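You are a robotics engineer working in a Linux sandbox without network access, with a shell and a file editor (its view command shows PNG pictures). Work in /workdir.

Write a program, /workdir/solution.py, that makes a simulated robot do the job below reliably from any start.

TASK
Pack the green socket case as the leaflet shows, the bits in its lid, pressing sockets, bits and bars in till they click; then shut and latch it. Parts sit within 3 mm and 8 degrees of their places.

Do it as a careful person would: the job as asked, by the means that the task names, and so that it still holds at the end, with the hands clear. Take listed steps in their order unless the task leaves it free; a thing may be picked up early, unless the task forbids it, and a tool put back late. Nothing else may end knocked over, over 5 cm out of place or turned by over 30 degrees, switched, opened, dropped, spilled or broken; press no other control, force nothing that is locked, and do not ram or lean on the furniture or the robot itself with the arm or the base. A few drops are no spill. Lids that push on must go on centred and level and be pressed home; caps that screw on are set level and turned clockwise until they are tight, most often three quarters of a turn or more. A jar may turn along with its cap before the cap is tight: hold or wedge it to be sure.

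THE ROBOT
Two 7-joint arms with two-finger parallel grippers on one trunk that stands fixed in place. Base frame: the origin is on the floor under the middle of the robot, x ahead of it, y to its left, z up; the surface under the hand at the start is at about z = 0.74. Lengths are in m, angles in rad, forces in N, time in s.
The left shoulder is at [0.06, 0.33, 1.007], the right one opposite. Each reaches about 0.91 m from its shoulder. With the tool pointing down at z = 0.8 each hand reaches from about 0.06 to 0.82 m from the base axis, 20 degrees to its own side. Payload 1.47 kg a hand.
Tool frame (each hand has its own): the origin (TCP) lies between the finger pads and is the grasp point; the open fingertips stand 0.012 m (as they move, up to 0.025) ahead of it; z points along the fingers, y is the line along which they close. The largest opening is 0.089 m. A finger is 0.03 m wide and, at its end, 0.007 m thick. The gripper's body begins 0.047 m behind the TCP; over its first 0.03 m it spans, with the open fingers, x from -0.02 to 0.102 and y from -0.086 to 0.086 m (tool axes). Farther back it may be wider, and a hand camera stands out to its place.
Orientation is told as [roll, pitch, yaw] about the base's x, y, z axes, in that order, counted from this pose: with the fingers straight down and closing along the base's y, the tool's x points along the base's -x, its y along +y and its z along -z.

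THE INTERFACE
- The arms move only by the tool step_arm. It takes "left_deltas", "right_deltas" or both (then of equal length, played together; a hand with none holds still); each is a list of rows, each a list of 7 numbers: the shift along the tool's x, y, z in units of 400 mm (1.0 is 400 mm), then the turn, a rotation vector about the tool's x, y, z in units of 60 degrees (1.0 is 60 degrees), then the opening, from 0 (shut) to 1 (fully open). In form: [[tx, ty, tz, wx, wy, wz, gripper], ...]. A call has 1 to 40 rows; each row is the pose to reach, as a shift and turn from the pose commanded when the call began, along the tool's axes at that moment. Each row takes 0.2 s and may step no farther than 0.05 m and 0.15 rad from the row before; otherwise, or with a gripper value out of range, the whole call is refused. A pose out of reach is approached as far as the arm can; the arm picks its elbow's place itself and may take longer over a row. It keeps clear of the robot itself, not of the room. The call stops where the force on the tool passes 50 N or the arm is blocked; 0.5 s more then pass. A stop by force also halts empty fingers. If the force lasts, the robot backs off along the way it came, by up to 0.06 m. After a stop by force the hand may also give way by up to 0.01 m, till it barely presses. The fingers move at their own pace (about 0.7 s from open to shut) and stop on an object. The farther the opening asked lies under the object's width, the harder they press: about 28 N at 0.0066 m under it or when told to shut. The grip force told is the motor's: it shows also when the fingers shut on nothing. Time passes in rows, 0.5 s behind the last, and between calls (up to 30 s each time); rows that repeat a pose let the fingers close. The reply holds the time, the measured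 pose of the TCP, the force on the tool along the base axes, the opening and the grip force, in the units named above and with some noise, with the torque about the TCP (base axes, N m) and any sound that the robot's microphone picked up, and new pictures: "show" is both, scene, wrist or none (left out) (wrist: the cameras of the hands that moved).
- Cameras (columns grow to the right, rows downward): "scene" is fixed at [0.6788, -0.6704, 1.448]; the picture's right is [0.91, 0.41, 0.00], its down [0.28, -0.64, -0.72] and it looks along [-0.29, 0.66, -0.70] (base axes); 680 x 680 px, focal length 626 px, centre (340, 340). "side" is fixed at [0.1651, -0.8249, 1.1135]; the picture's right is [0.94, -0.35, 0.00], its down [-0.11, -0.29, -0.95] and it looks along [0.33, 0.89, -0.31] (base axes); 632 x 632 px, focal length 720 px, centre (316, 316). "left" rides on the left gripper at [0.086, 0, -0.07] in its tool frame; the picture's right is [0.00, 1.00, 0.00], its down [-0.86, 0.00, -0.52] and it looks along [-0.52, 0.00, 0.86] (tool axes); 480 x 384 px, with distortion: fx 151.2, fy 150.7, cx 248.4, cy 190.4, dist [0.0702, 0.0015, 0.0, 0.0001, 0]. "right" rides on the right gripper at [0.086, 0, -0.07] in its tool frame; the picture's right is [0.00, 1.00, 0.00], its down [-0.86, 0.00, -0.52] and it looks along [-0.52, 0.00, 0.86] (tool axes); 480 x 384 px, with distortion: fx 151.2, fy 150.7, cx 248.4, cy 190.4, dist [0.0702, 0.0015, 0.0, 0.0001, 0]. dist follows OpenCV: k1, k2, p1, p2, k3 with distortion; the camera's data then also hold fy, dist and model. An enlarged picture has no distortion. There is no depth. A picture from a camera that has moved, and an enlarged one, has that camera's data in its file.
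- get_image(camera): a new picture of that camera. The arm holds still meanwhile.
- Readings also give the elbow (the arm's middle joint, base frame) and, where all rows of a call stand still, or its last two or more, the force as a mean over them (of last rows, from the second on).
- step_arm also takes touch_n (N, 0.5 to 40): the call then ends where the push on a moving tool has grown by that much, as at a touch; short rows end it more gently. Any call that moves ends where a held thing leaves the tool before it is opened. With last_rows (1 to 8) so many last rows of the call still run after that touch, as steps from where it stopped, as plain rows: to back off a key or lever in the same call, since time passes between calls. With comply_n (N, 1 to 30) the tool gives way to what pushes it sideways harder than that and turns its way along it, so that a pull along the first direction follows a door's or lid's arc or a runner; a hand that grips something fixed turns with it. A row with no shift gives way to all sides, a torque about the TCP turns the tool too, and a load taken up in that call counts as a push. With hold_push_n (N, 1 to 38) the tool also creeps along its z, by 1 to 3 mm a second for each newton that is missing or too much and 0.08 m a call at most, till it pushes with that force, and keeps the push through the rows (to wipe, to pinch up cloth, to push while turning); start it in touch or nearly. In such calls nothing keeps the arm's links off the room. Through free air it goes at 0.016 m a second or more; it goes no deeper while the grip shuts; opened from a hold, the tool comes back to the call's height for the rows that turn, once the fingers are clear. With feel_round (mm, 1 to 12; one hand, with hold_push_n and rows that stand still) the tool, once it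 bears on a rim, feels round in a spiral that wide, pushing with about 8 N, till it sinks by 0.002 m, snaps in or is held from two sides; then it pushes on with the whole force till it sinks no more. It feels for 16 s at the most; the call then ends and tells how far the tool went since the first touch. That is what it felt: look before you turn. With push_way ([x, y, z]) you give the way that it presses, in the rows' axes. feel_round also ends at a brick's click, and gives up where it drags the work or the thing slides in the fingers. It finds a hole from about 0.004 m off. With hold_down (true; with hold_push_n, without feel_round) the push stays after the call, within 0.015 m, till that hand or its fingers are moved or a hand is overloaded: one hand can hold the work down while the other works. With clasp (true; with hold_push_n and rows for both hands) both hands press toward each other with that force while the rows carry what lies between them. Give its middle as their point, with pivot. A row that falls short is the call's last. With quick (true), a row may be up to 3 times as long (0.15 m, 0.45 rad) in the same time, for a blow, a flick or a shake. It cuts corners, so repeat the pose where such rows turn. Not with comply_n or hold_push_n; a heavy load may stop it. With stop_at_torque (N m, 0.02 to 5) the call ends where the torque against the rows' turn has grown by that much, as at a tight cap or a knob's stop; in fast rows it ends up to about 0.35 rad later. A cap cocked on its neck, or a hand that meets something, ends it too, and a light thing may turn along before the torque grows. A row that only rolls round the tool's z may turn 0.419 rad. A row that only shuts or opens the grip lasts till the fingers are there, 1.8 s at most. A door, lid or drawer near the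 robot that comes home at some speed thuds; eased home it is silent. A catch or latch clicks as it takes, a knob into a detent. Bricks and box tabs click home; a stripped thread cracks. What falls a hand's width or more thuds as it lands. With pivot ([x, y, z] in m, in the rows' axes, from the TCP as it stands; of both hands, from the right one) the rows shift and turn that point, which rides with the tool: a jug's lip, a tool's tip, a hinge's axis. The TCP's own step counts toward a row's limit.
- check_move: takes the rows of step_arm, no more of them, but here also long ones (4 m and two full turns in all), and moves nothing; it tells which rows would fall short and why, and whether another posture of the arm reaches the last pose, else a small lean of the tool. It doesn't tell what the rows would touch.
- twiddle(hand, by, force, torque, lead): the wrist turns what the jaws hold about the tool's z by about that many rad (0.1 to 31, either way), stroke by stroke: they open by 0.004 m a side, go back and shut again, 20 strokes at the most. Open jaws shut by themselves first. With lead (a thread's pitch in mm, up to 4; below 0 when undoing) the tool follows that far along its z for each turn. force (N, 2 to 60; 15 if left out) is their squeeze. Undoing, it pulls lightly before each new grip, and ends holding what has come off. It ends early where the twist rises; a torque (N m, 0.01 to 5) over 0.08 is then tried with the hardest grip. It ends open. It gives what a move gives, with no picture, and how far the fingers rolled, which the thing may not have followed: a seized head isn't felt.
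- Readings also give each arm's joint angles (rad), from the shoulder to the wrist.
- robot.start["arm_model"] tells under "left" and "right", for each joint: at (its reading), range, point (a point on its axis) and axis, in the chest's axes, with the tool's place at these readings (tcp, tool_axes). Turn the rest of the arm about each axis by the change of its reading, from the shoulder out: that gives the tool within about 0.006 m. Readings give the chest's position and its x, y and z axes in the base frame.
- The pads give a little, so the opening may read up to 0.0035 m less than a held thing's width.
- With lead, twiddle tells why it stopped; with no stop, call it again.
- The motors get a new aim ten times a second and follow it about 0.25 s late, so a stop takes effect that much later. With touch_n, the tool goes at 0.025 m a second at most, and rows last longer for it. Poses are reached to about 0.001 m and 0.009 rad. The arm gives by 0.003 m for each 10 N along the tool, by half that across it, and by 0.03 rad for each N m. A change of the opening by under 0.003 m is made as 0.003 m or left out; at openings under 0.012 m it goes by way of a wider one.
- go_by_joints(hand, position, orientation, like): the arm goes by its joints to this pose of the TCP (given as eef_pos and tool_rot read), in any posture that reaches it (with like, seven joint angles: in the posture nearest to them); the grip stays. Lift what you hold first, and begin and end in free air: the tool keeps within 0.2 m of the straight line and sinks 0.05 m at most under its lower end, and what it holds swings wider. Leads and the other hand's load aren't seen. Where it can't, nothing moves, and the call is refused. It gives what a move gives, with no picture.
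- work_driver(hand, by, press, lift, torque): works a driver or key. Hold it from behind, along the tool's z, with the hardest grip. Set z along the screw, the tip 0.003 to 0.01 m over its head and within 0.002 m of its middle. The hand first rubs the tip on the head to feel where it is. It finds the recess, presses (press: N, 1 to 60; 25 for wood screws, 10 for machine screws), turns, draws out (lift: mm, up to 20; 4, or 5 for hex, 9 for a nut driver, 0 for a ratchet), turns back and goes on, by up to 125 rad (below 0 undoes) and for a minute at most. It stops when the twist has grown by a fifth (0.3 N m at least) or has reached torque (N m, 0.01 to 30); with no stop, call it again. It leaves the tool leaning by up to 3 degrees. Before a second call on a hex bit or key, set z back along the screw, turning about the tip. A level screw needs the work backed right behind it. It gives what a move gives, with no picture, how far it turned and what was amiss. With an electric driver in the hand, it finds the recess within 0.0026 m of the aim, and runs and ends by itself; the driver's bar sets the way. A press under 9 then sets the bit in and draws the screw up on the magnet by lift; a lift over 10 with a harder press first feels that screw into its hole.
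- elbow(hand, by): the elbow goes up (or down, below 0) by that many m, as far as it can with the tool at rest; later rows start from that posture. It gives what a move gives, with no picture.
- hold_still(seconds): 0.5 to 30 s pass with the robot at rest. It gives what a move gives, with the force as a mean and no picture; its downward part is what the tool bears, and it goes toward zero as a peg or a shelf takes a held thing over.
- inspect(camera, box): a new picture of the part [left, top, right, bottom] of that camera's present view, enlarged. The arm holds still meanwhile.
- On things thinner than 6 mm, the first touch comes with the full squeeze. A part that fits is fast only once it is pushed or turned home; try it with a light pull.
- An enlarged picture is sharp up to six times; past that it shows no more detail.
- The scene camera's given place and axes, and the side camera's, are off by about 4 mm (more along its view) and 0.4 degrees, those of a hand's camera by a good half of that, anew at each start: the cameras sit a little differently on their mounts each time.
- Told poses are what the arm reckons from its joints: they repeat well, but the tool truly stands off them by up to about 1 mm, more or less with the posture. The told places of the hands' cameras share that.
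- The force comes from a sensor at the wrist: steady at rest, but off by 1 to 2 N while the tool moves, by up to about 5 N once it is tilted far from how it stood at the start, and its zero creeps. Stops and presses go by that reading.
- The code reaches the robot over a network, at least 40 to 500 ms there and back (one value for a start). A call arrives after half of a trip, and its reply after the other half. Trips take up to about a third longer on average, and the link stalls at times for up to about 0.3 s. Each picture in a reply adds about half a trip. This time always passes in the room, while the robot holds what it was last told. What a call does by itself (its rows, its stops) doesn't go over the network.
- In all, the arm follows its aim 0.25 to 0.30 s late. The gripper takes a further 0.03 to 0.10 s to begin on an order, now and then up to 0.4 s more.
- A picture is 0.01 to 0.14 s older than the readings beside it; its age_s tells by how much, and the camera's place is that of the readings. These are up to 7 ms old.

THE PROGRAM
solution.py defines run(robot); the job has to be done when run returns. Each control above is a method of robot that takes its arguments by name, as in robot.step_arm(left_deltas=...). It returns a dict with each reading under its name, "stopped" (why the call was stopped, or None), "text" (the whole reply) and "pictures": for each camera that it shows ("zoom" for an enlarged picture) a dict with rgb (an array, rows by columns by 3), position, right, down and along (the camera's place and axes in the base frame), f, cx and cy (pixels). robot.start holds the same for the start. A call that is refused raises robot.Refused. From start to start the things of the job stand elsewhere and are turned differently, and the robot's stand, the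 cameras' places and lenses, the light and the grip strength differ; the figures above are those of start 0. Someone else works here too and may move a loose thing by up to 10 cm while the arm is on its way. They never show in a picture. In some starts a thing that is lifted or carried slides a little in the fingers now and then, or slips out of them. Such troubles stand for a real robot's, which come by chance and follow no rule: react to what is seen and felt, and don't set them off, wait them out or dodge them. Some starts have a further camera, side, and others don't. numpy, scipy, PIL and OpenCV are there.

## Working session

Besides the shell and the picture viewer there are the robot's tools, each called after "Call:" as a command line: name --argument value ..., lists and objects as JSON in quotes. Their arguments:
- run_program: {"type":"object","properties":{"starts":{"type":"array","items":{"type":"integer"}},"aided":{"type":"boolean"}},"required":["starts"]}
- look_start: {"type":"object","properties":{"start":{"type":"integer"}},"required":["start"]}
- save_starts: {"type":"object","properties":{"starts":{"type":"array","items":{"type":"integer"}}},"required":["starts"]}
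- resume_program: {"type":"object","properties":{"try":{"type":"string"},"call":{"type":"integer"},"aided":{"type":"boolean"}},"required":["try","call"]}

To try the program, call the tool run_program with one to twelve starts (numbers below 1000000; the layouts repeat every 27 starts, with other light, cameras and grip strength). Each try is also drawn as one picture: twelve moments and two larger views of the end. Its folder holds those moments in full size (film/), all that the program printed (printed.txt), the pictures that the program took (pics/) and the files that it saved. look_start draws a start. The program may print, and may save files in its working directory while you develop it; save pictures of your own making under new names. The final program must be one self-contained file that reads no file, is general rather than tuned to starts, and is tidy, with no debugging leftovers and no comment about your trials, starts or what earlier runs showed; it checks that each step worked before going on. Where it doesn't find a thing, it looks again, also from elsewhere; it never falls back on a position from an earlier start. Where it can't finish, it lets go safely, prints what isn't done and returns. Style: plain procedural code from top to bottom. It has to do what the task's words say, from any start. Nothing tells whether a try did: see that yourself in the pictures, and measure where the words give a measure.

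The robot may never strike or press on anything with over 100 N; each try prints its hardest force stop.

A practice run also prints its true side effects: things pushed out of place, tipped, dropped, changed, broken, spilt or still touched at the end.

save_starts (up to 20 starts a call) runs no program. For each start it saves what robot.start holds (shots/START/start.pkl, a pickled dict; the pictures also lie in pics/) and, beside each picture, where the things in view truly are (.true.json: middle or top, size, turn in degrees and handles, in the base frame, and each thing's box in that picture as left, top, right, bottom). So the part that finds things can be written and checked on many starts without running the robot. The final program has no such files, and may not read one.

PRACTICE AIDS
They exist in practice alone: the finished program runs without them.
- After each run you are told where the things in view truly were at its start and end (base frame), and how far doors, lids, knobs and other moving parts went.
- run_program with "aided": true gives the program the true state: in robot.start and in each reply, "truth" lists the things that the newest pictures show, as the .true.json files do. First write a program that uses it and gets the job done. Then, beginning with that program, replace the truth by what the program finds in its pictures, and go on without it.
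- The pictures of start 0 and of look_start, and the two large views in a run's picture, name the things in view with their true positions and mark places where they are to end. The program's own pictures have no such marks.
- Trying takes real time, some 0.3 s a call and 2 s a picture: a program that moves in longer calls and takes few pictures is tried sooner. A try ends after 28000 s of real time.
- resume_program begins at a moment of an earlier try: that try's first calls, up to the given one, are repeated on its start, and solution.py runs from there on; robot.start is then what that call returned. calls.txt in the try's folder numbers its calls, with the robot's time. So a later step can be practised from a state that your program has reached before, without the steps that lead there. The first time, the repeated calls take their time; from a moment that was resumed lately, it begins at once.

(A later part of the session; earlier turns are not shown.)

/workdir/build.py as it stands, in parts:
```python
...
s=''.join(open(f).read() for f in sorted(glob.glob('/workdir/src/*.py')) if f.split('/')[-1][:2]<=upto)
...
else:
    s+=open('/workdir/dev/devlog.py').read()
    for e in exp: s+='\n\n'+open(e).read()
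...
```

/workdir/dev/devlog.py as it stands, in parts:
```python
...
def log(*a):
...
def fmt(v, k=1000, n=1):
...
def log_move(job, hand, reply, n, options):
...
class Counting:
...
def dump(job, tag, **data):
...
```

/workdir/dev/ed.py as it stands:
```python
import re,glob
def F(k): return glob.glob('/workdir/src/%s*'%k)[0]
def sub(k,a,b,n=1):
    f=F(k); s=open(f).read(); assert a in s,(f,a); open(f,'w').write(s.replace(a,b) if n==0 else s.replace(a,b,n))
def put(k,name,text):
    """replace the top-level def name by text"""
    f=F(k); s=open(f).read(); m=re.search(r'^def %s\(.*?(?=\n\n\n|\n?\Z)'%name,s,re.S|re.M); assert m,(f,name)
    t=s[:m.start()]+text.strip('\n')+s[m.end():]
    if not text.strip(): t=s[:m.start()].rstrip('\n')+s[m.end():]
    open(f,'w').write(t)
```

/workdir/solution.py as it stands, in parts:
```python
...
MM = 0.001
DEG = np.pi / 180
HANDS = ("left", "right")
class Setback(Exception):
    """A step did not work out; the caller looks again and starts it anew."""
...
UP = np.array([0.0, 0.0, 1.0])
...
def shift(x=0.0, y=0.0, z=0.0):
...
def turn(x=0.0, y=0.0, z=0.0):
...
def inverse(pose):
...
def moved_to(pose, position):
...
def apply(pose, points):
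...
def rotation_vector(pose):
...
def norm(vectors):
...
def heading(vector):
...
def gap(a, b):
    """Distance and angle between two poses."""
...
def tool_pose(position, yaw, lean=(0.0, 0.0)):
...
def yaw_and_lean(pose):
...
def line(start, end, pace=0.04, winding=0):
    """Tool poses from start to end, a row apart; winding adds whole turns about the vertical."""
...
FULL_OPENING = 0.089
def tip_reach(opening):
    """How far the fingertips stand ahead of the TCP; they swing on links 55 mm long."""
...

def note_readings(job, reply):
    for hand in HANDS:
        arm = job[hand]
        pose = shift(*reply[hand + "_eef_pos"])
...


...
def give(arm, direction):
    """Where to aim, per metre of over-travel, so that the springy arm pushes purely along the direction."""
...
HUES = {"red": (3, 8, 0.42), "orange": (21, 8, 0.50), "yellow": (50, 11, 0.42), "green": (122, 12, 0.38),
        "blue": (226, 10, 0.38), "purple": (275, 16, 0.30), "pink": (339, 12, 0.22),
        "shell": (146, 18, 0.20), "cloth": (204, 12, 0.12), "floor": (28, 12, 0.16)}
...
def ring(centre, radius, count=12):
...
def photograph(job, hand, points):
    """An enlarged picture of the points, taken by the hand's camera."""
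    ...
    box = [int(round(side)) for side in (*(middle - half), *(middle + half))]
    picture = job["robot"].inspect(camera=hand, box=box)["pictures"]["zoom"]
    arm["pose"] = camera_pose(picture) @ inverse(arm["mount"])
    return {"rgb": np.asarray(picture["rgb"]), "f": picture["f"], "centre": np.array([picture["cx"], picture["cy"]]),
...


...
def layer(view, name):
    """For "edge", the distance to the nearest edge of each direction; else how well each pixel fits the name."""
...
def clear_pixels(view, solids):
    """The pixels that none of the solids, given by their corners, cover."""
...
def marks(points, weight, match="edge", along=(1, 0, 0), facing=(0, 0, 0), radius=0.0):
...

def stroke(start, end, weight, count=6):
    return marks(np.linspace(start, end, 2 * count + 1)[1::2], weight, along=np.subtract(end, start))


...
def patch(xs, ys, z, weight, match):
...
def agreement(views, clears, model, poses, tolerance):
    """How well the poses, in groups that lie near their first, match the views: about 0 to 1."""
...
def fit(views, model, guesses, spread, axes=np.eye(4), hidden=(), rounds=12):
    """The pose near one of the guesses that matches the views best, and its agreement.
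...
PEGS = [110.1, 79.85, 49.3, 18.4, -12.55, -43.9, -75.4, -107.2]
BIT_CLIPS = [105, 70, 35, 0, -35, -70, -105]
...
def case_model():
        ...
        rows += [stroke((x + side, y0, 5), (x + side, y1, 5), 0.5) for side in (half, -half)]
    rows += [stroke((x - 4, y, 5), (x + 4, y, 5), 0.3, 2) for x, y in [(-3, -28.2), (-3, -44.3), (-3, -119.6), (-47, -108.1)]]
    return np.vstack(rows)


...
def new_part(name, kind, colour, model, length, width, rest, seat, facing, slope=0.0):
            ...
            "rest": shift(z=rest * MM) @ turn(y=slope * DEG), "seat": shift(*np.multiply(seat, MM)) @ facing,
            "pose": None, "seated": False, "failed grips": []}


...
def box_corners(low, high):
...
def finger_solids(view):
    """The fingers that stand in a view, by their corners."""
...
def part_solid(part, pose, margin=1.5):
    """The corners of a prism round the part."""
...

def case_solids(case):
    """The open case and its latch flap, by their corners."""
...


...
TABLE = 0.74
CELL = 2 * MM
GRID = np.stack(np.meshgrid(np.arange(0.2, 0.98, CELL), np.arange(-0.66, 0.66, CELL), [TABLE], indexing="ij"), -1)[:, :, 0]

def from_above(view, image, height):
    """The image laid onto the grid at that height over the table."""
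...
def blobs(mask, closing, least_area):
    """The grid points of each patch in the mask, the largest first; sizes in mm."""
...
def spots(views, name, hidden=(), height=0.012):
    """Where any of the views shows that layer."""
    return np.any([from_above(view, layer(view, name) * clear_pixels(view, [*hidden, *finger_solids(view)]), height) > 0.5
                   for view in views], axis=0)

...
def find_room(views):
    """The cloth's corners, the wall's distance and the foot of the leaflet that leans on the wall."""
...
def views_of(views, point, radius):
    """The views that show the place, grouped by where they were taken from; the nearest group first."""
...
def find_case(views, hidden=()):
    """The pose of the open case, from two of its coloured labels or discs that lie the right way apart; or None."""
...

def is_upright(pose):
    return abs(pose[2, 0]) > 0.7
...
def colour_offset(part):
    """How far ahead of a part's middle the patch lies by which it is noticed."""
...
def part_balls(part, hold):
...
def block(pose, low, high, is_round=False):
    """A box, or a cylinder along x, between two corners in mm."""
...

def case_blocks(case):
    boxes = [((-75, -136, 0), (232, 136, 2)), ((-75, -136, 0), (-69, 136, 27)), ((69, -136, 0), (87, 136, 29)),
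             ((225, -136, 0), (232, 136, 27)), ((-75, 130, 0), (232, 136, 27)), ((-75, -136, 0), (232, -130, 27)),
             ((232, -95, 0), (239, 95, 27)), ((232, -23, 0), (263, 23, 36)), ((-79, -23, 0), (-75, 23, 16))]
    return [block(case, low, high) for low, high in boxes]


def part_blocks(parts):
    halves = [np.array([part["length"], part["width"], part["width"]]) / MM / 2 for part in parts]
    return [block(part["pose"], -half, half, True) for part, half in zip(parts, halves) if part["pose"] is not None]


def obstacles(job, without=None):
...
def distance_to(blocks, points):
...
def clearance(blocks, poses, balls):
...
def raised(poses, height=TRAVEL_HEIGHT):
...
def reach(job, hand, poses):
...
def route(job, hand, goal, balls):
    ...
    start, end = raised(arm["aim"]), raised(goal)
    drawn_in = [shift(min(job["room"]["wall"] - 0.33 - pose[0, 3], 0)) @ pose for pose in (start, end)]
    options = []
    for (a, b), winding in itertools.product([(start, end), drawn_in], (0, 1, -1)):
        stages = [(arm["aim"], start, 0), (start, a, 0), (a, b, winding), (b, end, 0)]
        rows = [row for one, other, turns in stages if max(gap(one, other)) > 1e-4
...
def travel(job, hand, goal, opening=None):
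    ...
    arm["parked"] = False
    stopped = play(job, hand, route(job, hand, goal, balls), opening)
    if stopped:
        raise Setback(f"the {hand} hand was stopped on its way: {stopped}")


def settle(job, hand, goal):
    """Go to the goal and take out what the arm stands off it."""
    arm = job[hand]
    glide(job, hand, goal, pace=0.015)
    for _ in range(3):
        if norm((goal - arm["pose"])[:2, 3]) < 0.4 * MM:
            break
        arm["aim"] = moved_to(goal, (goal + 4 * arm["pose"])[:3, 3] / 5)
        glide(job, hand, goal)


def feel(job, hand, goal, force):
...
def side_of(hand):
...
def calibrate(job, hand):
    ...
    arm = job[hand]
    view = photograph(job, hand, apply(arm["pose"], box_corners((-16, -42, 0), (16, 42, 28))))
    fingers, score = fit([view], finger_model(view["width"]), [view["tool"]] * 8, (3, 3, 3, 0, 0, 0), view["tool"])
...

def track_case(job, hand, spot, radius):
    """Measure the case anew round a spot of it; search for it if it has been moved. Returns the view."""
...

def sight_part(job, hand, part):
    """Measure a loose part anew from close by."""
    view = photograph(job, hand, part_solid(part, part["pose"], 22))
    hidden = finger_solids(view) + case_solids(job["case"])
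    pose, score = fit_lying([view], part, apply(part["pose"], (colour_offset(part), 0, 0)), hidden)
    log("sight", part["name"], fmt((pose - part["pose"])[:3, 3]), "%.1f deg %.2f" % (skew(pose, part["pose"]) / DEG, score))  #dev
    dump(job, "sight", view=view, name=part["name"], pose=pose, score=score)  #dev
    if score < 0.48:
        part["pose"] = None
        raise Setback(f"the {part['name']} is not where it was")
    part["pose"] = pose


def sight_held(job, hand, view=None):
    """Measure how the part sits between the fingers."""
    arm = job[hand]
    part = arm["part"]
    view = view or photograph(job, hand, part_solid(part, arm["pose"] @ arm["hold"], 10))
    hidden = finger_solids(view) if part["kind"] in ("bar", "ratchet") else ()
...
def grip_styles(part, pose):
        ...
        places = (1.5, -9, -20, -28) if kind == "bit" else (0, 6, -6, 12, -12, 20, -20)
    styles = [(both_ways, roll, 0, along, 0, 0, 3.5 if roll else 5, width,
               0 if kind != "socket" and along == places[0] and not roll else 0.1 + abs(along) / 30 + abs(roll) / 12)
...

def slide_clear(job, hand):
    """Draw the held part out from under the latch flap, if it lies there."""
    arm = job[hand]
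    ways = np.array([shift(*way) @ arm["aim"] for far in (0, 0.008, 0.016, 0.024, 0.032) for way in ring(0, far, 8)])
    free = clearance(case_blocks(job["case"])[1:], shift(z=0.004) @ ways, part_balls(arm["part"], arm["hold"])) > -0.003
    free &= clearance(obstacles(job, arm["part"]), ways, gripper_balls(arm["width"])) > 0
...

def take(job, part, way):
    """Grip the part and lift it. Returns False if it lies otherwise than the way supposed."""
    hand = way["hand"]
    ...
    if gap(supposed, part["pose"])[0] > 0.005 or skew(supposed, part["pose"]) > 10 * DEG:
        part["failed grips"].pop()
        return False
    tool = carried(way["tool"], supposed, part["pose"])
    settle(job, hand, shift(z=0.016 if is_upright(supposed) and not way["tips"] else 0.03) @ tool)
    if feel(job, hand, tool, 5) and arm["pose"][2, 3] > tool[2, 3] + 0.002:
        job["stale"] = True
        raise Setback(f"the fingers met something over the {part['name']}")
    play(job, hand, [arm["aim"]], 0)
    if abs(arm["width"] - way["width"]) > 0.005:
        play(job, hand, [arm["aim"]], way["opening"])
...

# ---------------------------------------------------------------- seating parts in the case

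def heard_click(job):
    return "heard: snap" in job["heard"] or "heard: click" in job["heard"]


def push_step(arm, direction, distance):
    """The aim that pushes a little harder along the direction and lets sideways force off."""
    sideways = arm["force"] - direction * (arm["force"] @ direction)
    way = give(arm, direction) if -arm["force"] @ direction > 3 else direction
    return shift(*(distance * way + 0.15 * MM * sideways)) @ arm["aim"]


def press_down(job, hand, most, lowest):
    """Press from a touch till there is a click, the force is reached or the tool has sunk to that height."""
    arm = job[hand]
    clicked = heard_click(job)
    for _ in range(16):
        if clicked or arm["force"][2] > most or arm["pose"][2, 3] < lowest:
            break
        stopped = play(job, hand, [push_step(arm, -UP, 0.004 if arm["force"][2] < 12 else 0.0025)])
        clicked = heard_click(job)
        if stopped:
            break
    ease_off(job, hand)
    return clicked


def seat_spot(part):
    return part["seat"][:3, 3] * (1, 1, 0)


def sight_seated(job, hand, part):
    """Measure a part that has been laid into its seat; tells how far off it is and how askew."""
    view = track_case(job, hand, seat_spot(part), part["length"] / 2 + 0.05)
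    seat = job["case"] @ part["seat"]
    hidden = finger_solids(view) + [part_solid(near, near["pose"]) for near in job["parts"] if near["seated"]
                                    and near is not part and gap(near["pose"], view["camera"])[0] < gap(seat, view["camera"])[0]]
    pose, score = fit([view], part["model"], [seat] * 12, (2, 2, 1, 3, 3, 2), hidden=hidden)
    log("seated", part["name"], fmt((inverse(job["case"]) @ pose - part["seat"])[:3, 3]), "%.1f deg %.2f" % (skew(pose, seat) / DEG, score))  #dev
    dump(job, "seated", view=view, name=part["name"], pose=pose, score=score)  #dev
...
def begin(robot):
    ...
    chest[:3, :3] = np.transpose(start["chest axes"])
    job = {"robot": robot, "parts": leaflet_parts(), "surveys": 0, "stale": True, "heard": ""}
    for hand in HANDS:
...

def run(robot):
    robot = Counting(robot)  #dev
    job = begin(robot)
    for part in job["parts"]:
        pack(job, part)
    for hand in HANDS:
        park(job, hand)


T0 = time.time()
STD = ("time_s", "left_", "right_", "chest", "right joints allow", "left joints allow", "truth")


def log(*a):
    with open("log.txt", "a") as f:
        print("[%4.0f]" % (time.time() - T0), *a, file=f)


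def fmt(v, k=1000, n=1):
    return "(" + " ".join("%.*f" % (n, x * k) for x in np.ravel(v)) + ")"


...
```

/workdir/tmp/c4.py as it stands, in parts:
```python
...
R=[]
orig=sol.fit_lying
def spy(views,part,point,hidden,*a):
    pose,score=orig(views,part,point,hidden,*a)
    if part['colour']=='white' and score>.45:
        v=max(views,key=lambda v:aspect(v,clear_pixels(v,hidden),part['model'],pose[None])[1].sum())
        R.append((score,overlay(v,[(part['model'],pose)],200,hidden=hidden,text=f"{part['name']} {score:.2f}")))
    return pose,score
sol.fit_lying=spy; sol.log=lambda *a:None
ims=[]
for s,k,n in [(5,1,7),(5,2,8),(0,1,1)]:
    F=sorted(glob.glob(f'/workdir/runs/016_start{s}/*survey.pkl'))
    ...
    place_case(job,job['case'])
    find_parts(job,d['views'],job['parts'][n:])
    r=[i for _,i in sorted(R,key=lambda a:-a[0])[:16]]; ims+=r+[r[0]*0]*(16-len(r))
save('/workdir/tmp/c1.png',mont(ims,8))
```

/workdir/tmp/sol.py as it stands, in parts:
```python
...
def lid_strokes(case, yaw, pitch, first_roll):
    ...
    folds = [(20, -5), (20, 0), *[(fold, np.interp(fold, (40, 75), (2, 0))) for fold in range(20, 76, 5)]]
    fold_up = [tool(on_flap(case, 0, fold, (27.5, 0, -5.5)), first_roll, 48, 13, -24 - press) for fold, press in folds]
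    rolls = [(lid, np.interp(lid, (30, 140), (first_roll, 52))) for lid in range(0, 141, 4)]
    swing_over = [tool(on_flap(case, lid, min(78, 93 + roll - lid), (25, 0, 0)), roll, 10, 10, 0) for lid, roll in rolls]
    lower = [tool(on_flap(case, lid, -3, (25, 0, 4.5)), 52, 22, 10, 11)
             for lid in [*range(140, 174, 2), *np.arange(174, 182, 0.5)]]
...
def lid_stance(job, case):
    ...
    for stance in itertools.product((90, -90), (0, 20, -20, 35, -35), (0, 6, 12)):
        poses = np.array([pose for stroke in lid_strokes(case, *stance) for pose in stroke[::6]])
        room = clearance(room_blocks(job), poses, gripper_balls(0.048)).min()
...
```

```bash
cd /workdir; python3 - <<'E'
import sys; sys.path.insert(0,'dev')
from ed import *
# ---- arm
sub('20','''def note_readings(job, reply):
''','''def listen(job, reply):
    sounds = " ".join(row for row in reply["text"].split("\\n") if row.startswith("heard"))
    job["clicked"] |= "snap" in sounds or "click" in sounds


def note_readings(job, reply):
''')
put('20','play','''
def row_to(arm, pose):
    change = inverse(arm["aim"]) @ pose
    return [*map(float, change[:3, 3] / 0.4), *map(float, rotation_vector(change) / (60 * DEG)),
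            arm["opening"] / FULL_OPENING]


def play(job, hand, poses, opening=None, **options):
    """Send the tool through the poses, a row each. Returns why it stopped, or None."""
    arm = job[hand]
    if opening is not None:
        arm["opening"] = float(np.clip(opening, 0, FULL_OPENING))
    for first in range(0, len(poses), 40):
        rows = [row_to(arm, pose) for pose in poses[first:first + 40]]
        reply = job["robot"].step_arm(**{hand + "_deltas": rows}, **options)
        note_readings(job, reply)
        listen(job, reply)
        arm["aim"] = poses[first + len(rows) - 1]
        distance, angle = gap(arm["aim"], arm["pose"])
        log_move(job, hand, reply, len(rows), options)  #dev
        if reply["stopped"] or (distance - 1.2 * MM * norm(arm["force"]) > 6 * MM) or angle > 0.1:
            arm["aim"] = arm["pose"] if angle > 0.02 else moved_to(arm["aim"], arm["pose"][:3, 3])
            return reply["stopped"] or "the arm fell short"
    return None
''')
sub('30','''    picture = job["robot"].inspect(camera=hand, box=box)["pictures"]["zoom"]
''','''    reply = job["robot"].inspect(camera=hand, box=box)
    listen(job, reply)
    picture = reply["pictures"]["zoom"]
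''')
# ---- things
sub('35','''def stroke(start, end, weight, count=6):
    return marks(np.linspace(start, end, 2 * count + 1)[1::2], weight, along=np.subtract(end, start))''','''def stroke(start, end, weight, count=6, facing=(0, 0, 0)):
    return marks(np.linspace(start, end, 2 * count + 1)[1::2], weight, "edge", np.subtract(end, start), facing)''')
sub('40','''    rows += [stroke((x - 4, y, 5), (x + 4, y, 5), 0.3, 2) for x, y in [(-3, -28.2), (-3, -44.3), (-3, -119.6), (-47, -108.1)]]
    return np.vstack(rows)
''','''    for x, y in [(-3, -28.2), (-3, -44.3), (-3, -119.6), (-47, -108.1)]:
        rows += [stroke((x - 4, y, 5), (x + 4, y, 5), 0.3, 2)]
    for side, (inset, z) in itertools.product((1, -1), [(1.1, 27), (9.5, 5)]):
        x, y = 78 + side * (153 - inset), side * (136 - inset)
        rows += [stroke((middle - 50, y, z), (middle + 50, y, z), 0.4, 6, (0, -side, 0)) for middle in (0, 156)]
        if x < 0 or z == 5:
            rows += [stroke((x, -110, z), (x, 110, z), 0.8, 12, (-side, 0, 0))]
    return np.vstack(rows)


def shut_case_model():
    rows = [patch(np.linspace(-68, 68, 5), (-129, -115, 115, 129), 54, 2, "shell")]
    for side in (1, -1):
        rows += [stroke((-55, side * 135, 54), (55, side * 135, 54), 2, 12),
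                 stroke((side * 74, -115, 54), (side * 74, 115, 54), 4, 24)]
    return np.vstack(rows)
''')
sub('40','"failed grips": []}','"failed grips": [], "not at": []}')
sub('40','''def case_solids(case):''','''def seated_solids(job):
    return [part_solid(part, part["pose"], 2.5) for part in job["parts"] if part["seated"]]


def lies_in(case, point):
    x, y, _ = apply(inverse(case), point)
    return -0.075 < x < 0.232 and abs(y) < 0.136


def case_solids(case):''')
# ---- finding
sub('45','''GRID = np.stack(np.meshgrid(np.arange(0.2, 0.98, CELL), np.arange(-0.66, 0.66, CELL), [TABLE], indexing="ij"), -1)[:, :, 0]''',
'''GRID = np.dstack(np.meshgrid(np.arange(0.2, 0.98, CELL), np.arange(-0.72, 0.72, CELL), [TABLE], indexing="ij"))''')
sub('45','''    return np.any([from_above(view, layer(view, name) * clear_pixels(view, [*hidden, *finger_solids(view)]), height) > 0.5
                   for view in views], axis=0)''','''    return np.max([from_above(view, layer(view, name) * clear_pixels(view, [*hidden, *finger_solids(view)]), height)
                   for view in views], axis=0) > 0.5''')
sub('45','''def is_upright(pose):''','''def find_shut_case(views):
    """The pose of the shut case, from the outline of its lid; or None."""
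    for points in blobs(spots(views, "shell", height=0.054), 20, 15000)[:1]:
        corners = cv2.boxPoints(cv2.minAreaRect(np.float32(points[:, :2] / MM))) * MM
        short = min(corners[1] - corners[0], corners[2] - corners[1], key=norm)
        guess = shift(*corners.mean(0), TABLE) @ turn(z=heading(short * np.sign(short[0])))
        group = views_of(views, guess[:3, 3], 0.08)[0]
        pose, score = fit(group, shut_case_model(), [guess] * 12, (6, 6, 0, 0, 0, 2), hidden=finger_solids(group[0]),
                          share=0.5)
        log("shut case", fmt(pose[:3, 3]), "%.1f deg score %.2f" % (heading(pose[:, 0]) / DEG, score))  #dev
        if score > 0.4:
            return pose
    return None


def is_upright(pose):''')
put('45','fit_lying','''
def fit_loose(job, views, part, point):
    """The best pose of a part with its colour near the point, on the table or in the case, and its agreement."""
    hidden = [solid for view in views for solid in finger_solids(view)]
    yaws = np.arange(0, 360, 20 if part["length"] < 0.07 else 10) * DEG
    lying = [shift(*point[:2], TABLE) @ turn(z=yaw) @ part["rest"] @ shift(-colour_offset(part)) for yaw in yaws]
    standing = [[shift(*point[:2], TABLE + part["length"] / 2) @ turn(y=way * DEG)] * 8
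                for way in (90, -90) if part["kind"] == "socket"]
    if lies_in(job["case"], point):
        slope = min(0.016 / part["length"], 25 * DEG)
        lying = [shift(z=0.011) @ pose @ turn(y=way * slope) for pose in lying for way in (-1, 0, 1)]
        spread = (5, 5, 5, 0.5 * slope / DEG, 0.5 * slope / DEG, 8)
        fits = [fit(views, part["model"], poses, spread, hidden=hidden, rounds=18, share=0.7)
                for poses in [lying, *[shift(z=0.008) @ poses for poses in standing]]]
    else:
        hidden += case_solids(job["case"])
        fits = [fit(views, part["model"], poses, (4, 4, 0, 0, 0, 7), hidden=hidden, share=0.8)
                for poses in [lying, *standing]]
    return max(fits, key=lambda found: found[1])
''')
put('45','find_parts','''
def match_parts(job, views, parts, patches):
    """Give each of the parts the pose in which it matches one of the patches best, if it matches any."""
    sightings, taken = [], set()
    for (number, points), part in itertools.product(enumerate(patches[:10]), parts):
        for group in views_of(views, points.mean(0), part["length"] / 2)[:2]:
            pose, score = fit_loose(job, group, part, points.mean(0))
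            doubt = 0.1 * sum(norm(pose[:3, 3] - place) < 0.02 for place in part["not at"])
            sightings.append((score - doubt, number, part, pose))
    log("match", *["%s@%d %.2f" % (p["name"], n, s) for s, n, p, _ in sorted(sightings, key=lambda a: -a[0])[:9]]) if sightings else 0  #dev
    for score, number, part, pose in sorted(sightings, key=lambda sighting: -sighting[0]):
        is_free = distance_to(part_blocks(job["parts"]), pose[:3, 3]) > 0
        if score > 0.45 and part["pose"] is None and number not in taken and is_free:
            part["pose"] = pose
            taken.add(number)


def missing(job, colour=None):
    return [part for part in job["parts"] if part["pose"] is None and colour in (None, part["colour"])]


def known_solids(job):
    return [part_solid(part, part["pose"], 5) for part in job["parts"] if part["pose"] is not None]


def find_parts(job, views):
    """Find the loose parts: on the table by their colours, then by their shapes, and last in the case."""
    room, shell = job["room"], case_solids(job["case"])
    for part in job["parts"]:
        part["pose"] = part["pose"] if part["seated"] else None
    table = (GRID[..., 0] > room["cloth"][0][0] - 0.04) & (GRID[..., 0] < room["wall"] - 0.005)
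    if room["leaflet"]:
        table &= (GRID[..., 0] < room["leaflet"][0] - 0.008) | (GRID[..., 1] > room["leaflet"][1] + 0.02)
    for colour in HUES:
        if missing(job, colour):
            mask = spots(views, colour, shell + known_solids(job)) & table
            match_parts(job, views, missing(job, colour), blobs(mask, 8, 60))
    table &= ~ndimage.binary_dilation(ndimage.binary_opening(spots(views, "floor"), iterations=5), iterations=5)
    table &= GRID[..., 0] < room["wall"] - 0.02
    for thinnest in (2, 3):
        if missing(job):
            mask = ndimage.binary_closing(spots(views, "busy", shell + known_solids(job)) & table, iterations=2)
            match_parts(job, views, missing(job), blobs(ndimage.binary_opening(mask, iterations=thinnest), 4, 300))
    inside = np.all(np.abs(apply(inverse(job["case"]), GRID) - (0.078, 0, 0)) < (0.153, 0.136, 1), axis=2)
    for part in missing(job):
        mask = ndimage.binary_opening(spots(views, part["colour"], known_solids(job), 0.02) & inside)
        match_parts(job, views, [part], blobs(mask, 6, 40))
''')
# ---- clear
put('50','case_blocks','''
def case_blocks(case):
    """The latch flap, the walls and floors, the pegs, and the clips for bars, ratchet and bits."""
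    boxes = [((232, -23, 0), (263, 23, 36)), ((232, -95, 0), (239, 95, 27)), ((-79, -23, 0), (-75, 23, 16)),
             ((-75, -136, 0), (-69, 136, 27)), ((69, -136, 0), (87, 136, 29)), ((225, -136, 0), (232, 136, 27)),
             ((-75, 130, 0), (232, 136, 27)), ((-75, -136, 0), (232, -130, 27)), ((-75, -136, 0), (232, 136, 4)),
             ((-66, 61, 0), (-28, 99, 14)), ((-61, -97.5, 0), (-33, -87.5, 19))]
    boxes += [((42.5, y - 4.5, 0), (51.5, y + 4.5, 14)) for y in PEGS]
    boxes += [((-14, y - 5, 0), (8, y + 5, 19)) for y in (112.5, -9, -55, -100.5)]
    boxes += [((127, y - 12, 0), (139, y + 12, 20)) for y in BIT_CLIPS]
    return [block(case, low, high) for low, high in boxes]
''')
sub('50','''    drawn_in = [shift(min(job["room"]["wall"] - 0.33 - pose[0, 3], 0)) @ pose for pose in (start, end)]
    options = []
    for (a, b), winding in itertools.product([(start, end), drawn_in], (0, 1, -1)):''','''    drawn_in = [shift(min(job["room"]["wall"] - 0.33 - pose[0, 3], 0)) @ pose for pose in (start, end)]
    roomy = [moved_to(pose, (0.42, 0.22 * side_of(hand), pose[2, 3] + 0.03)) for pose in (start, end)]
    options = []
    for (a, b), winding in itertools.product([(start, end), drawn_in, roomy], (0, 1, -1)):''')
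sub('50','''    note_readings(job, reply)
    arm["aim"] = arm["pose"] if''','''    note_readings(job, reply)
    listen(job, reply)
    arm["aim"] = arm["pose"] if''')
put('50','glide','''
def follow(job, hand, poses, opening=None):
    stopped = play(job, hand, poses, opening)
    if stopped:
        raise Setback(f"the {hand} hand was stopped: {stopped}")


def glide(job, hand, goal, opening=None, pace=0.03):
    """A straight move through free air."""
    follow(job, hand, line(job[hand]["aim"], goal, pace), opening)
''')
sub('50','''    stopped = play(job, hand, route(job, hand, goal, balls), opening)
    if stopped:
        raise Setback(f"the {hand} hand was stopped on its way: {stopped}")
''','''    follow(job, hand, route(job, hand, goal, balls), opening)
''')
put('50','settle','''
def settle(job, hand, goal):
    """Go to the goal and take out what the arm stands off it."""
    arm = job[hand]
    glide(job, hand, goal, pace=0.015)
    for _ in range(3):
        if norm((goal - arm["pose"])[:2, 3]) < 0.7 * MM:
            break
        arm["aim"] = moved_to(goal, (0.6 * goal + 0.4 * arm["pose"])[:3, 3])
        glide(job, hand, goal)
''')
# ---- looking
put('55','survey','''
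def look_round(job):
    """Pictures of the whole table, from other places each time."""
    aside = [(0, 0), (0.05, -0.05), (-0.06, 0.04)][job["surveys"] % 3]
    job["surveys"] += 1
    views = []
    for hand in HANDS:
        park(job, other(hand))
        for y in np.array([0.14, 0.42]) * side_of(hand):
            station = tool_pose((0, 0, TABLE + 0.28), side_of(hand) * 90 * DEG, (0, 10 * DEG))
            station[:2, 3] = (0.52 + aside[0], y + side_of(hand) * aside[1]) - (station @ job[hand]["mount"])[:2, 3]
            fly(job, hand, station, 0.06)
            for tile in itertools.product((0.33, 0.55, 0.77), (y - 0.07, y + 0.07), [TABLE]):
                views.append(photograph(job, hand, tile + box_corners((-125, -85, 0), (125, 85, 0))))
            before = job[hand]["mount_error"]
            calibrate(job, hand)
            for view in views[-6:]:
                view["camera"][:3, 3] += view["tool"][:3, :3] @ (job[hand]["mount_error"] - before)
    dump(job, "survey", views=views)  #dev
    return views


def survey(job):
    """Look over the whole table and find the case and the loose parts."""
    views = look_round(job)
    if "room" not in job:
        job["room"] = find_room(views)
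    case = find_case(views)
    job["shut"] = case is None
    if case is None and all(part["seated"] for part in job["parts"]):
        case = find_shut_case(views)
    if case is None:
        raise Setback("the case is not in view")
    place_case(job, case)
    find_parts(job, views)
    job["stale"] = False
    log("survey", fmt(case[:3, 3]), [part["name"] for part in job["parts"] if part["pose"] is None])  #dev
''')
put('55','track_case','''
def held_solids(arm):
    return [part_solid(arm["part"], arm["pose"] @ arm["hold"], 3)] if arm["part"] else []


def measure_case(job, hand, spot, points):
    """Fit the open case round a spot of it to a picture of those of its points; tells whether it fits."""
    view = photograph(job, hand, apply(job["case"], points))
    model = case_model()
    model[:, :3] -= spot
    hidden = held_solids(job[hand]) + finger_solids(view) + seated_solids(job)
    guess = shift(z=TABLE - job["case"][2, 3]) @ job["case"] @ shift(*spot)
    pose, score = fit([view], model, [guess] * 4, (2, 2, 0.7, 0, 0, 0.7), hidden=hidden, rounds=10)
    log("case", fmt((pose - guess)[:3, 3]), "%.1f deg %.2f" % (rotation_vector(pose @ inverse(guess))[2] / DEG, score))  #dev
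    dump(job, "case", view=view, name="case", pose=pose @ shift(*-np.asarray(spot)), score=score, hidden=hidden)  #dev
    if score > 0.52:
        place_case(job, pose @ inverse(shift(*spot)))
    return score > 0.52


def track_case(job, hand, spot, radius):
    """Measure the open case anew: close by, failing that as a whole, failing that after a search."""
    close_by = np.vstack([ring(spot, radius), ring((0.1, spot[1], 0), 0.025)])
    whole = ring((0.08, 0.5 * spot[1], 0), 0.15)
    if measure_case(job, hand, spot, close_by) or measure_case(job, hand, spot, whole):
        return
    job["stale"] = True
    around = [photograph(job, hand, ring(point, 0.13)) for point in ring(apply(job["case"], (0.1, 0, 0)), 0.11, 4)]
    found = find_case(around, held_solids(job[hand]))
    if found is not None:
        place_case(job, found)
    if found is None or not measure_case(job, hand, spot, whole):
        raise Setback("the case is not where it was")
''')
put('55','sight_part','''
def sight_part(job, hand, part):
    """Measure a loose part anew from close by; in the case, where its height is not known, from two places."""
    around, over = part_solid(part, part["pose"], 22), job[hand]["aim"]
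    views = [photograph(job, hand, around)]
    if lies_in(job["case"], part["pose"][:3, 3]):
        glide(job, hand, min((over @ shift(y=aside) for aside in (0.06, -0.06)), key=lambda pose: pose[0, 3]))
        views.append(photograph(job, hand, around))
        glide(job, hand, over)
    pose, score = fit_loose(job, views, part, apply(part["pose"], (colour_offset(part), 0, 0)))
    log("sight", part["name"], fmt((pose - part["pose"])[:3, 3]), "%.1f deg %.2f" % (skew(pose, part["pose"]) / DEG, score))  #dev
    dump(job, "sight", view=views[0], views=views[1:], name=part["name"], pose=pose, score=score)  #dev
    if score < 0.47:
        part["not at"].append(part["pose"][:3, 3])
        part["pose"] = None
        raise Setback(f"the {part['name']} is not where it was")
    part["pose"] = pose
''')
sub('55','def sight_held(job, hand, view=None):','def sight_held(job, hand):')
sub('55','view = view or photograph','view = photograph')
sub('70','clearance(case_blocks(job["case"])[1:], shift(z=0.004) @ ways, part_balls(arm["part"], arm["hold"])) > -0.003','clearance(case_blocks(job["case"])[:2], shift(z=0.004) @ ways, part_balls(arm["part"], arm["hold"])) > -0.003')
sub('70','''    slide_clear(job, hand)
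    part["failed grips"].pop()
    rise(job, hand)
    return True
''','''    part["failed grips"].pop()
    if lies_in(job["case"], supposed[:3, 3]) and holds_fast(job, hand):
        release(job, hand, 0.002)
        part["seated"], part["pose"] = True, job["case"] @ part["seat"]
    else:
        slide_clear(job, hand)
    rise(job, hand)
    return not part["seated"]
''')
sub('70','''def take(job, part, way):
    """Grip the part and lift it. Returns False if it lies otherwise than the way supposed."""''','''def holds_fast(job, hand):
    """Whether the gripped part lies in its seat and stays there under a light pull."""
    arm = job[hand]
    pose, seat = arm["pose"] @ arm["hold"], job["case"] @ arm["part"]["seat"]
    if arm["part"]["kind"] == "ratchet" or gap(pose, seat)[0] > 0.005 or skew(pose, seat) > 12 * DEG:
        return False
    start = arm["aim"]
    feel(job, hand, shift(z=0.005) @ start, 4)
    pull = arm["idle force"][2] - arm["force"][2]
    log("pull", pull)  #dev
    if pull > 2.2:
        glide(job, hand, start, pace=0.002)
    return pull > 2.2


def take(job, part, way):
    """Grip the part and lift it. Returns False if it lies otherwise than the way supposed, or is seated already."""''')
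sub('70','''    if feel(job, hand, tool, 5) and''','''    arm["idle force"] = arm["force"]
    if feel(job, hand, tool, 5) and''')
open(F('75'),'w').write('''

# ---------------------------------------------------------------- seating parts in the case

# How far over its seat a part may first touch and still be in line with it.
FIRST_TOUCH = {"socket": 10.5 * MM, "bar": 9.5 * MM, "ratchet": 2.5 * MM, "bit": 3 * MM}


def push_step(arm, direction, distance):
    """The aim that pushes a little harder along the direction and lets sideways force off."""
    sideways = arm["force"] - direction * (arm["force"] @ direction)
    way = give(arm, direction) if -arm["force"] @ direction > 3 else direction
    return shift(*(distance * way + 0.15 * MM * sideways)) @ arm["aim"]


def press_down(job, hand, most, lowest):
    """Press from a touch till there is a click, the force is reached or the tool has sunk to that height."""
    arm = job[hand]
    for _ in range(18):
        if job["clicked"] or arm["force"][2] > most or arm["pose"][2, 3] < lowest:
            break
        if play(job, hand, [push_step(arm, -UP, 0.004 if arm["force"][2] < 12 else 0.0025)]):
            break
    ease_off(job, hand)


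def seat_spot(part):
    return part["seat"][:3, 3] * (1, 1, 0)


def line_up(job, hand, in_case, ahead):
    """Bring the held part just over its seat by sight. Returns the tool's pose with the part in the seat."""
    arm = job[hand]
    part = arm["part"]
    for _ in range(5):
        track_case(job, hand, seat_spot(part), 0.07 if part["length"] < 0.07 else 0.1)
        sight_held(job, hand)
        goal = job["case"] @ in_case
        tool = carried(goal, goal @ arm["hold"], job["case"] @ shift(ahead) @ part["seat"])
        if gap(tool, goal)[0] > 0.012 or gap(tool, goal)[1] > 15 * DEG:
            raise Setback(f"the {part['name']} has slid in the fingers")
        over = shift(z=0.018) @ tool
        if gap(over, arm["pose"])[0] < 0.004:
            return tool
        if norm((over - arm["pose"])[:2, 3]) > 0.015:
            travel(job, hand, over)
        else:
            settle(job, hand, over)
    raise Setback(f"the {part['name']} does not line up with its seat")


def touch_down(job, hand, tool, start):
    """Lower the held part from that height till it touches, anew if the arm has strayed. Returns how high it is."""
    arm = job[hand]
    for _ in range(4):
        settle(job, hand, shift(z=start) @ tool)
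        feel(job, hand, shift(z=-0.002) @ tool, 3)
        strayed = (arm["pose"] - tool)[:3, 3]
        log("contact", arm["part"]["name"], fmt(job["case"][:3, :3].T @ strayed))  #dev
        if norm(strayed[:2]) < 0.7 * MM or strayed[2] < 0.007:
            break
    return strayed[2]


def sits_on_peg(job, hand):
    """Whether the held socket stands upright over its peg."""
    arm = job[hand]
    track_case(job, hand, seat_spot(arm["part"]), 0.07)
    sight_held(job, hand)
    pose, seat = arm["pose"] @ arm["hold"], job["case"] @ arm["part"]["seat"]
    log("on peg", fmt(job["case"][:3, :3].T @ (pose - seat)[:3, 3]), "%.1f deg" % (skew(pose, seat) / DEG))  #dev
    return norm((pose - seat)[:2, 3]) < 0.003 and skew(pose, seat) < 10 * DEG


def lay_in(job, hand, goal):
    """Lay the held part into its seat, or start a socket on its peg, and let go."""
    arm = job[hand]
    part, in_case = arm["part"], inverse(job["case"]) @ goal
    travel(job, hand, goal)
    for attempt in range(3):
        tool = line_up(job, hand, in_case, (0.5 + attempt) * MM if part["kind"] == "bit" else 0)
        job["clicked"] = False
        is_in = touch_down(job, hand, tool, 0.012 if part["kind"] == "socket" else 0.015) < FIRST_TOUCH[part["kind"]]
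        if is_in and part["kind"] == "socket":
            press_down(job, hand, 30, tool[2, 3] - 0.001)
            is_in = job["clicked"] or sits_on_peg(job, hand)
        if is_in and part["kind"] == "bit" and not job["clicked"]:
            to_back_stop = -(2.5 + attempt) * MM * job["case"][:3, 0]
            glide(job, hand, shift(*to_back_stop) @ arm["aim"], pace=0.001)
            ease_off(job, hand)
        if is_in:
            return release(job, hand, 0.002 if part["kind"] in ("socket", "ratchet") else 0.003)
        glide(job, hand, shift(z=0.018) @ arm["aim"], pace=0.005)
    raise Setback(f"the {part['name']} does not go into its seat")


def press_home(job, hand, part):
    """Press the part down with the shut fingertips till it clicks, unless it stands too high to be in line."""
    arm = job[hand]
    yaw, end = yaw_and_lean(arm["aim"])[0], part["length"] / 2
    places = {"socket": [(0, end)], "bit": [(-0.016, 0.0086)],
              "bar": [(0, 0.006), (0.012 - end, 0.0085), (end - 0.02, 0.006)]}
    for along, up in places[part["kind"]]:
        tool = tool_pose(apply(job["case"] @ part["seat"], (along, 0, 0)) + UP * (up + tip_reach(0)), yaw)
        glide(job, hand, raised(arm["aim"], tool[2, 3] + 0.014), pace=0.015)
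        glide(job, hand, shift(z=0.014) @ tool, pace=0.015)
        play(job, hand, [arm["aim"]], 0)
        touched = feel(job, hand, shift(z=-0.005) @ tool, 4)
        log("press from", fmt(arm["pose"][2, 3] - tool[2, 3]))  #dev
        if not touched or arm["pose"][2, 3] - tool[2, 3] > (0.0085 if part["kind"] == "socket" else 0.005):
            return
        press_down(job, hand, 40, tool[2, 3] - 0.005)
        if job["clicked"]:
            return


def lies_in_seat(job, hand, part):
    """Whether the part is seen to lie in its seat."""
    track_case(job, hand, seat_spot(part), 0.1)
    seat = job["case"] @ part["seat"]
    view = photograph(job, hand, part_solid(part, seat, 12))
    pose, score = fit([view], part["model"], [seat] * 12, (2, 2, 0.7, 0.7, 0.7, 1.5), hidden=finger_solids(view))
    log("seated", part["name"], fmt((inverse(job["case"]) @ pose - part["seat"])[:3, 3]), "%.1f deg %.2f" % (skew(pose, seat) / DEG, score))  #dev
    dump(job, "seated", view=view, name=part["name"], pose=pose, score=score)  #dev
    return score > 0.45 and gap(pose, seat)[0] < 0.003 and skew(pose, seat) < 3 * DEG


def seat_part(job, hand, goal):
    """Lay the held part into its seat and press it home; the ratchet only lies there."""
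    part = job[hand]["part"]
    lay_in(job, hand, goal)
    part["pose"] = job["case"] @ part["seat"]
    if not job["clicked"] and part["kind"] != "ratchet":
        press_home(job, hand, part)
    part["seated"] = job["clicked"]
    rise(job, hand)
    if part["kind"] == "ratchet":
        play(job, hand, [job[hand]["aim"]], 0.06)
        part["seated"] = lies_in_seat(job, hand, part)
    log("=====", part["name"], "clicked", part["seated"])  #dev
    if not part["seated"]:
        raise Setback(f"the {part['name']} has not gone home")
''')
sub('40','''def seated_solids(job):
    return [part_solid(part, part["pose"], 2.5) for part in job["parts"] if part["seated"]]
''','''def known_solids(job, margin=5):
    return [part_solid(part, part["pose"], margin) for part in job["parts"] if part["pose"] is not None]
''')
put('45','known_solids','')
sub('55','seated_solids(job)','known_solids(job, 2.5)')
sub('60','''    styles = [(both_ways, roll, 0, along, 0, 0, 3.5 if roll else 5, width,''','''    styles = [(both_ways, roll, 0, along, 0, 0, 3.5 if roll else 5 - (kind == "bar"), width,''')
# ---- closing
sub('80','''    fold_up = [tool(on_flap(case, 0, fold, (27.5, 0, -5.5)), first_roll, 48, 13, -24 - press) for fold, press in folds]''',
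'''    fold_up = [tool(on_flap(case, 0, fold, (27.5, 0, -5.5)), first_roll, 48, 13 - 0.4 * first_roll, -24 - press)
               for fold, press in folds]''')
sub('80','''    swing_over = [tool(on_flap(case, lid, min(78, 93 + roll - lid), (25, 0, 0)), roll, 10, 10, 0) for lid, roll in rolls]''',
'''    swing_over = [tool(on_flap(case, lid, min(78, 93 + roll - lid), (25, 0, 0)), roll, 10, 10, 0)
                  for lid, roll in rolls]''')
sub('80','for stroke in lid_strokes(case, *stance) for pose in stroke[::6]','for poses in lid_strokes(case, *stance) for pose in poses[::6]')
open(F('80'),'a').write('''

def is_in_reach(job, case):
    """Whether the clips for the bits and the latch flap can be reached with the case at that pose."""
    clips = [np.array([case @ tool_pose((0.158, y * MM, 0.036), yaw) for y in BIT_CLIPS]) for yaw in (0, np.pi)]
    slacks = np.max([reach(job, hand, tools) for hand in HANDS for tools in clips], axis=0)
    return slacks.min() > 0.1 and lid_stance(job, case)[0] < 5


def draw_case(job):
    """If the case stands out of reach, draw it nearer by the wall at its hinge, no farther than need be."""
    steps = np.arange(0, 0.13, 0.015)
    distance = next((step for step in steps if is_in_reach(job, job["case"] @ shift(-step))), 0)
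    if distance > 0:
        hand = "left" if job["case"][1, 3] > 0 else "right"
        behind_wall = tool_pose((0.108, 0, 0.017 + tip_reach(0.08)), 0)
        park(job, other(hand))
        travel(job, hand, job["case"] @ behind_wall, 0.08)
        track_case(job, hand, (0.108, 0, 0), 0.1)
        tool = job["case"] @ behind_wall
        job["stale"] = True
        travel(job, hand, tool)
        glide(job, hand, shift(z=0.025) @ tool, pace=0.015)
        if feel(job, hand, tool, 5):
            raise Setback("the fingers met something in the lid")
        feel(job, hand, job["case"] @ shift(-distance - 0.01) @ behind_wall, 25)
        glide(job, hand, job[hand]["aim"] @ shift(-0.003))
        rise(job, hand)
        survey(job)


def sight_shut_case(job, hand):
    """Measure the shut case from above."""
    arm = job[hand]
    station = job["case"] @ tool_pose((0, 0, 0.19), side_of(hand) * 90 * DEG, (0, 10 * DEG))
    station[:2, 3] += (job["case"] - station @ arm["mount"])[:2, 3]
    park(job, other(hand))
    fly(job, hand, station, 0.06)
    views = [photograph(job, hand, ring(apply(job["case"], (0, y, 0.054)), 0.11)) for y in (0.07, -0.07)]
    dump(job, "shut", views=views, case=job["case"], truth=job["robot"].truth)  #dev
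    case = find_shut_case(views)
    if case is None:
        raise Setback("the shut case is not in view")
    job["case"], job["shut"] = case, True


def shut_lid(job):
    """Swing the lid over by its latch flap and ease it down."""
    _, hand, stance = lid_stance(job, job["case"])
    arm = job[hand]
    log("--- lid", hand, stance)  #dev
    park(job, other(hand))
    for _ in range(2):
        travel(job, hand, lid_strokes(job["case"], *stance)[0][0], 0.048)
        track_case(job, hand, (0.18, 0, 0), 0.1)
    fold_up, swing_over, lower = lid_strokes(job["case"], *stance)
    settle(job, hand, shift(z=0.03) @ fold_up[0])
    if feel(job, hand, fold_up[0], 5):
        raise Setback("the fingers met something beside the latch flap")
    follow(job, hand, fold_up)
    glide(job, hand, swing_over[0], pace=0.01)
    for poses in ([arm["aim"]], swing_over[:6], swing_over[6:18], swing_over[18:]):
        follow(job, hand, poses, 0)
        if not 0.002 < arm["width"] < 0.02:
            raise Setback("the latch flap is not between the fingers")
    play(job, hand, [arm["aim"]], 0.014)
    glide(job, hand, lower[0], 0.022, 0.002)
    play(job, hand, lower, touch_n=12)
    glide(job, hand, arm["aim"] @ shift(z=-0.03), pace=0.005)
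    glide(job, hand, raised(arm["aim"], TABLE + 0.13), pace=0.02)
    sight_shut_case(job, hand)


def latch_strokes(case):
    """Tool poses that fold the flap down, the pose from which it is pressed, and the one that backs the case."""
    fold_down = [moved_to(case @ tool_pose((0, 0, 0), 0, (0, -8 * DEG)), on_flap(case, 180, fold, (19.5, 0, -5)))
                 @ shift(0.012, 0, 0.004 - tip_reach(0)) for fold in range(-25, 86, 5)]
    before = case @ tool_pose((-0.108, 0, 0.002 + tip_reach(0)), 0)
    behind = case @ tool_pose((0.091, 0, 0.01 + tip_reach(0.06)), np.pi)
    return fold_down, before, behind


def latch_hands(job):
    """The hand that presses the latch and the one that backs the case."""
    _, before, behind = latch_strokes(job["case"])
    ease = {hand: min(reach(job, hand, before[None]), reach(job, other(hand), behind[None])) for hand in HANDS}
    return max(HANDS, key=ease.get), other(max(HANDS, key=ease.get))


def step_both(job, goals):
    """Move both hands at once. Returns why they stopped, or None."""
    reply = job["robot"].step_arm(**{hand + "_deltas": [row_to(job[hand], goals[hand])] * 2 for hand in HANDS})
    note_readings(job, reply)
    listen(job, reply)
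    for hand in HANDS:
        job[hand]["aim"] = job[hand]["pose"] if reply["stopped"] else goals[hand]
        log_move(job, hand, reply, 2, {})  #dev
    return reply["stopped"]


def latch(job):
    """Fold the flap down and press it onto its catch, with the other hand behind the case."""
    front, back = latch_hands(job)
    fold_down, before, behind = latch_strokes(job["case"])
    inward = {front: job["case"][:3, 0], back: -job["case"][:3, 0]}
    log("--- latch", front)  #dev
    park(job, front)
    clear_of_case = shift(*-0.016 * inward[back]) @ behind
    travel(job, back, raised(clear_of_case, TABLE + 0.12), 0.06)
    if feel(job, back, clear_of_case, 5) or not feel(job, back, shift(*0.005 * inward[back]) @ behind, 2.5):
        raise Setback("the back of the case is not where it was seen")
    log("back at", fmt(apply(inverse(job["case"]), job[back]["pose"][:3, 3])))  #dev
    travel(job, front, raised(fold_down[0], TABLE + 0.12), 0)
    job["clicked"] = False
    if feel(job, front, fold_down[0], 5):
        raise Setback("the fingers met something over the latch flap")
    play(job, front, fold_down, touch_n=15)
    glide(job, front, shift(*-0.008 * inward[front]) @ job[front]["aim"], pace=0.005)
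    feel(job, front, shift(*-0.004 * inward[front]) @ before, 5)
    for _ in range(24):
        if job["clicked"] or norm(job[front]["force"]) > 42:
            break
        steps = {hand: 0.002 if hand == front or norm(job[front]["force"]) > 5 else 0 for hand in HANDS}
        if step_both(job, {hand: push_step(job[hand], inward[hand], steps[hand]) for hand in HANDS}):
            break
    job["latched"] = job["clicked"]
    step_both(job, {hand: moved_to(job[hand]["aim"], job[hand]["pose"][:3, 3] - 0.01 * inward[hand]) for hand in HANDS})
    for hand in (front, back):
        glide(job, hand, raised(job[hand]["aim"], TABLE + 0.13), pace=0.015)
    log("===== latch clicked", job["latched"])  #dev
    if not job["latched"]:
        raise Setback("the latch has not clicked")
''')
sub('90','''"stale": True, "heard": ""}''','''"stale": True, "clicked": False,
           "shut": False, "latched": False}''')
put('90','pack','''
def refresh(job):
    survey(job)
    if not job["shut"]:
        draw_case(job)


def pack(job, part):
    """Bring one part into its seat, looking again after each setback."""
    setbacks = 0
    for _ in range(14):
        if part["seated"] or setbacks == 5:
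            break
        checkpoint(job)  #dev
        try:
            if job["stale"] or part["pose"] is None:
                refresh(job)
            if part["pose"] is None:
                raise Setback(f"the {part['name']} is not in view")
            way = next_move(job, part)
            log("--- move", part["name"], way["hand"], fmt(yaw_and_lean(way["tool"])[1], 1 / DEG, 0), "cost %.1f" % way["cost"], "seat" if way["rest"] is None else fmt(way["rest"][:3, 3]))  #dev
            if take(job, part, way):
                if way["rest"] is None:
                    seat_part(job, way["hand"], way["goal"])
                else:
                    put_down(job, way["hand"], way)
        except (Setback, job["robot"].Refused) as setback:
            print(f"Setback with the {part['name']}: {setback}")
            log("!!!!!", setback)  #dev
            setbacks += 1
            for hand in HANDS:
                free_hand(job, hand)


def close_case(job):
    """Shut and latch the case, looking again after each setback."""
    for _ in range(5):
        if job["latched"]:
            break
        checkpoint(job)  #dev
        try:
            if job["stale"]:
                refresh(job)
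            if job["shut"]:
                sight_shut_case(job, latch_hands(job)[1])
            else:
                shut_lid(job)
            checkpoint(job)  #dev
            latch(job)
        except (Setback, job["robot"].Refused) as setback:
            print(f"Setback with the lid: {setback}")
            log("!!!!!", setback)  #dev
            job["stale"] = True
            for hand in HANDS:
                back_away(job, hand)
''')
open(F('70'),'a').write('''

def back_away(job, hand):
    """Open the fingers, draw them back and lift the hand."""
    arm = job[hand]
    if not arm["parked"]:
        ease_off(job, hand)
        play(job, hand, [arm["aim"]], max(arm["opening"], 0.022))
        play(job, hand, line(arm["aim"], arm["aim"] @ shift(z=-0.035), 0.005))
        play(job, hand, line(arm["aim"], raised(arm["aim"], TABLE + 0.13), 0.015))
''')
put('90','run','''
def run(robot):
    robot = Counting(robot)  #dev
    job = begin(robot)
    for part in job["parts"] * 3:
        pack(job, part)
    left_out = [part["name"] for part in job["parts"] if not part["seated"]]
    if not left_out:
        close_case(job)
    for hand in HANDS:
        try:
            park(job, hand)
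        except (Setback, robot.Refused) as setback:
            print(f"The {hand} hand is lifted but not parked: {setback}")
    if left_out:
        print("Not done: the case is still open, and these are not packed:", ", ".join(left_out))
    elif not job["latched"]:
        print("Not done: the case is packed but not", "latched." if job["shut"] else "shut.")
    else:
        print("The case is packed, shut and latched.")
''')
open('dev/devlog.py','a').write('''

def checkpoint(job):
    import pickle
    state = {k: v for k, v in job.items() if k != "robot"}
    state["parts"] = [{k: v for k, v in p.items() if k != "model"} for p in job["parts"]]
    for h in HANDS:
        state[h] = {**job[h], "lens": {k: v for k, v in job[h]["lens"].items() if k != "rgb"}}
    pickle.dump(state, open("k%04d.pkl" % job["robot"].calls, "wb"))
''')
E
cat > exp/short.py <<'E'


_pack = pack
def pack(job, part):
    if part["name"] in ("ratchet", "red bit", "orange bit", "19 mm socket"):
        _pack(job, part)
    if part["name"] == "white bit":
        job["parts"] = [p for p in job["parts"] if p["seated"]]
E
python3 build.py exp/short.py; python3 -m pyflakes solution.py 2>&1 | head; sed -i 's/orig=sol.fit_lying/orig=sol.fit_loose/; s/def spy(views,part,point,hidden,\*a):/def spy(job,views,part,point):\n    hidden=[]/; s/orig(views,part,point,hidden,\*a)/orig(job,views,part,point)/; s/sol.fit_lying=spy/sol.fit_loose=spy/; s/pose\[None\])\[1\]/pose[None])[2]/; s/find_parts(job,d\[.views.\],.*/t=time.time(); find_parts(job,d["views"]); print(time.time()-t,[p["name"] for p in missing(job)])/; s/score>.45/score>.4/' tmp/c4.py; sed -i 's/\[:16\]\]; ims+=r+\[r\[0\]\*0\]\*(16-len(r))/[:10]]; ims+=r+[r[0]*0]*(10-len(r))/; s/mont(ims,8)/mont(ims,10,160)/; s/(0,1,1)\]/(0,1,1),(0,2,2)]/' tmp/c4.py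; timeout 400 python3 tmp/c4.py
```

```text
1863 lines
python3.13: No module named pyflakes
13.897185564041138 []
9.167683124542236 []
17.079296588897705 []
18.18302059173584 []
```

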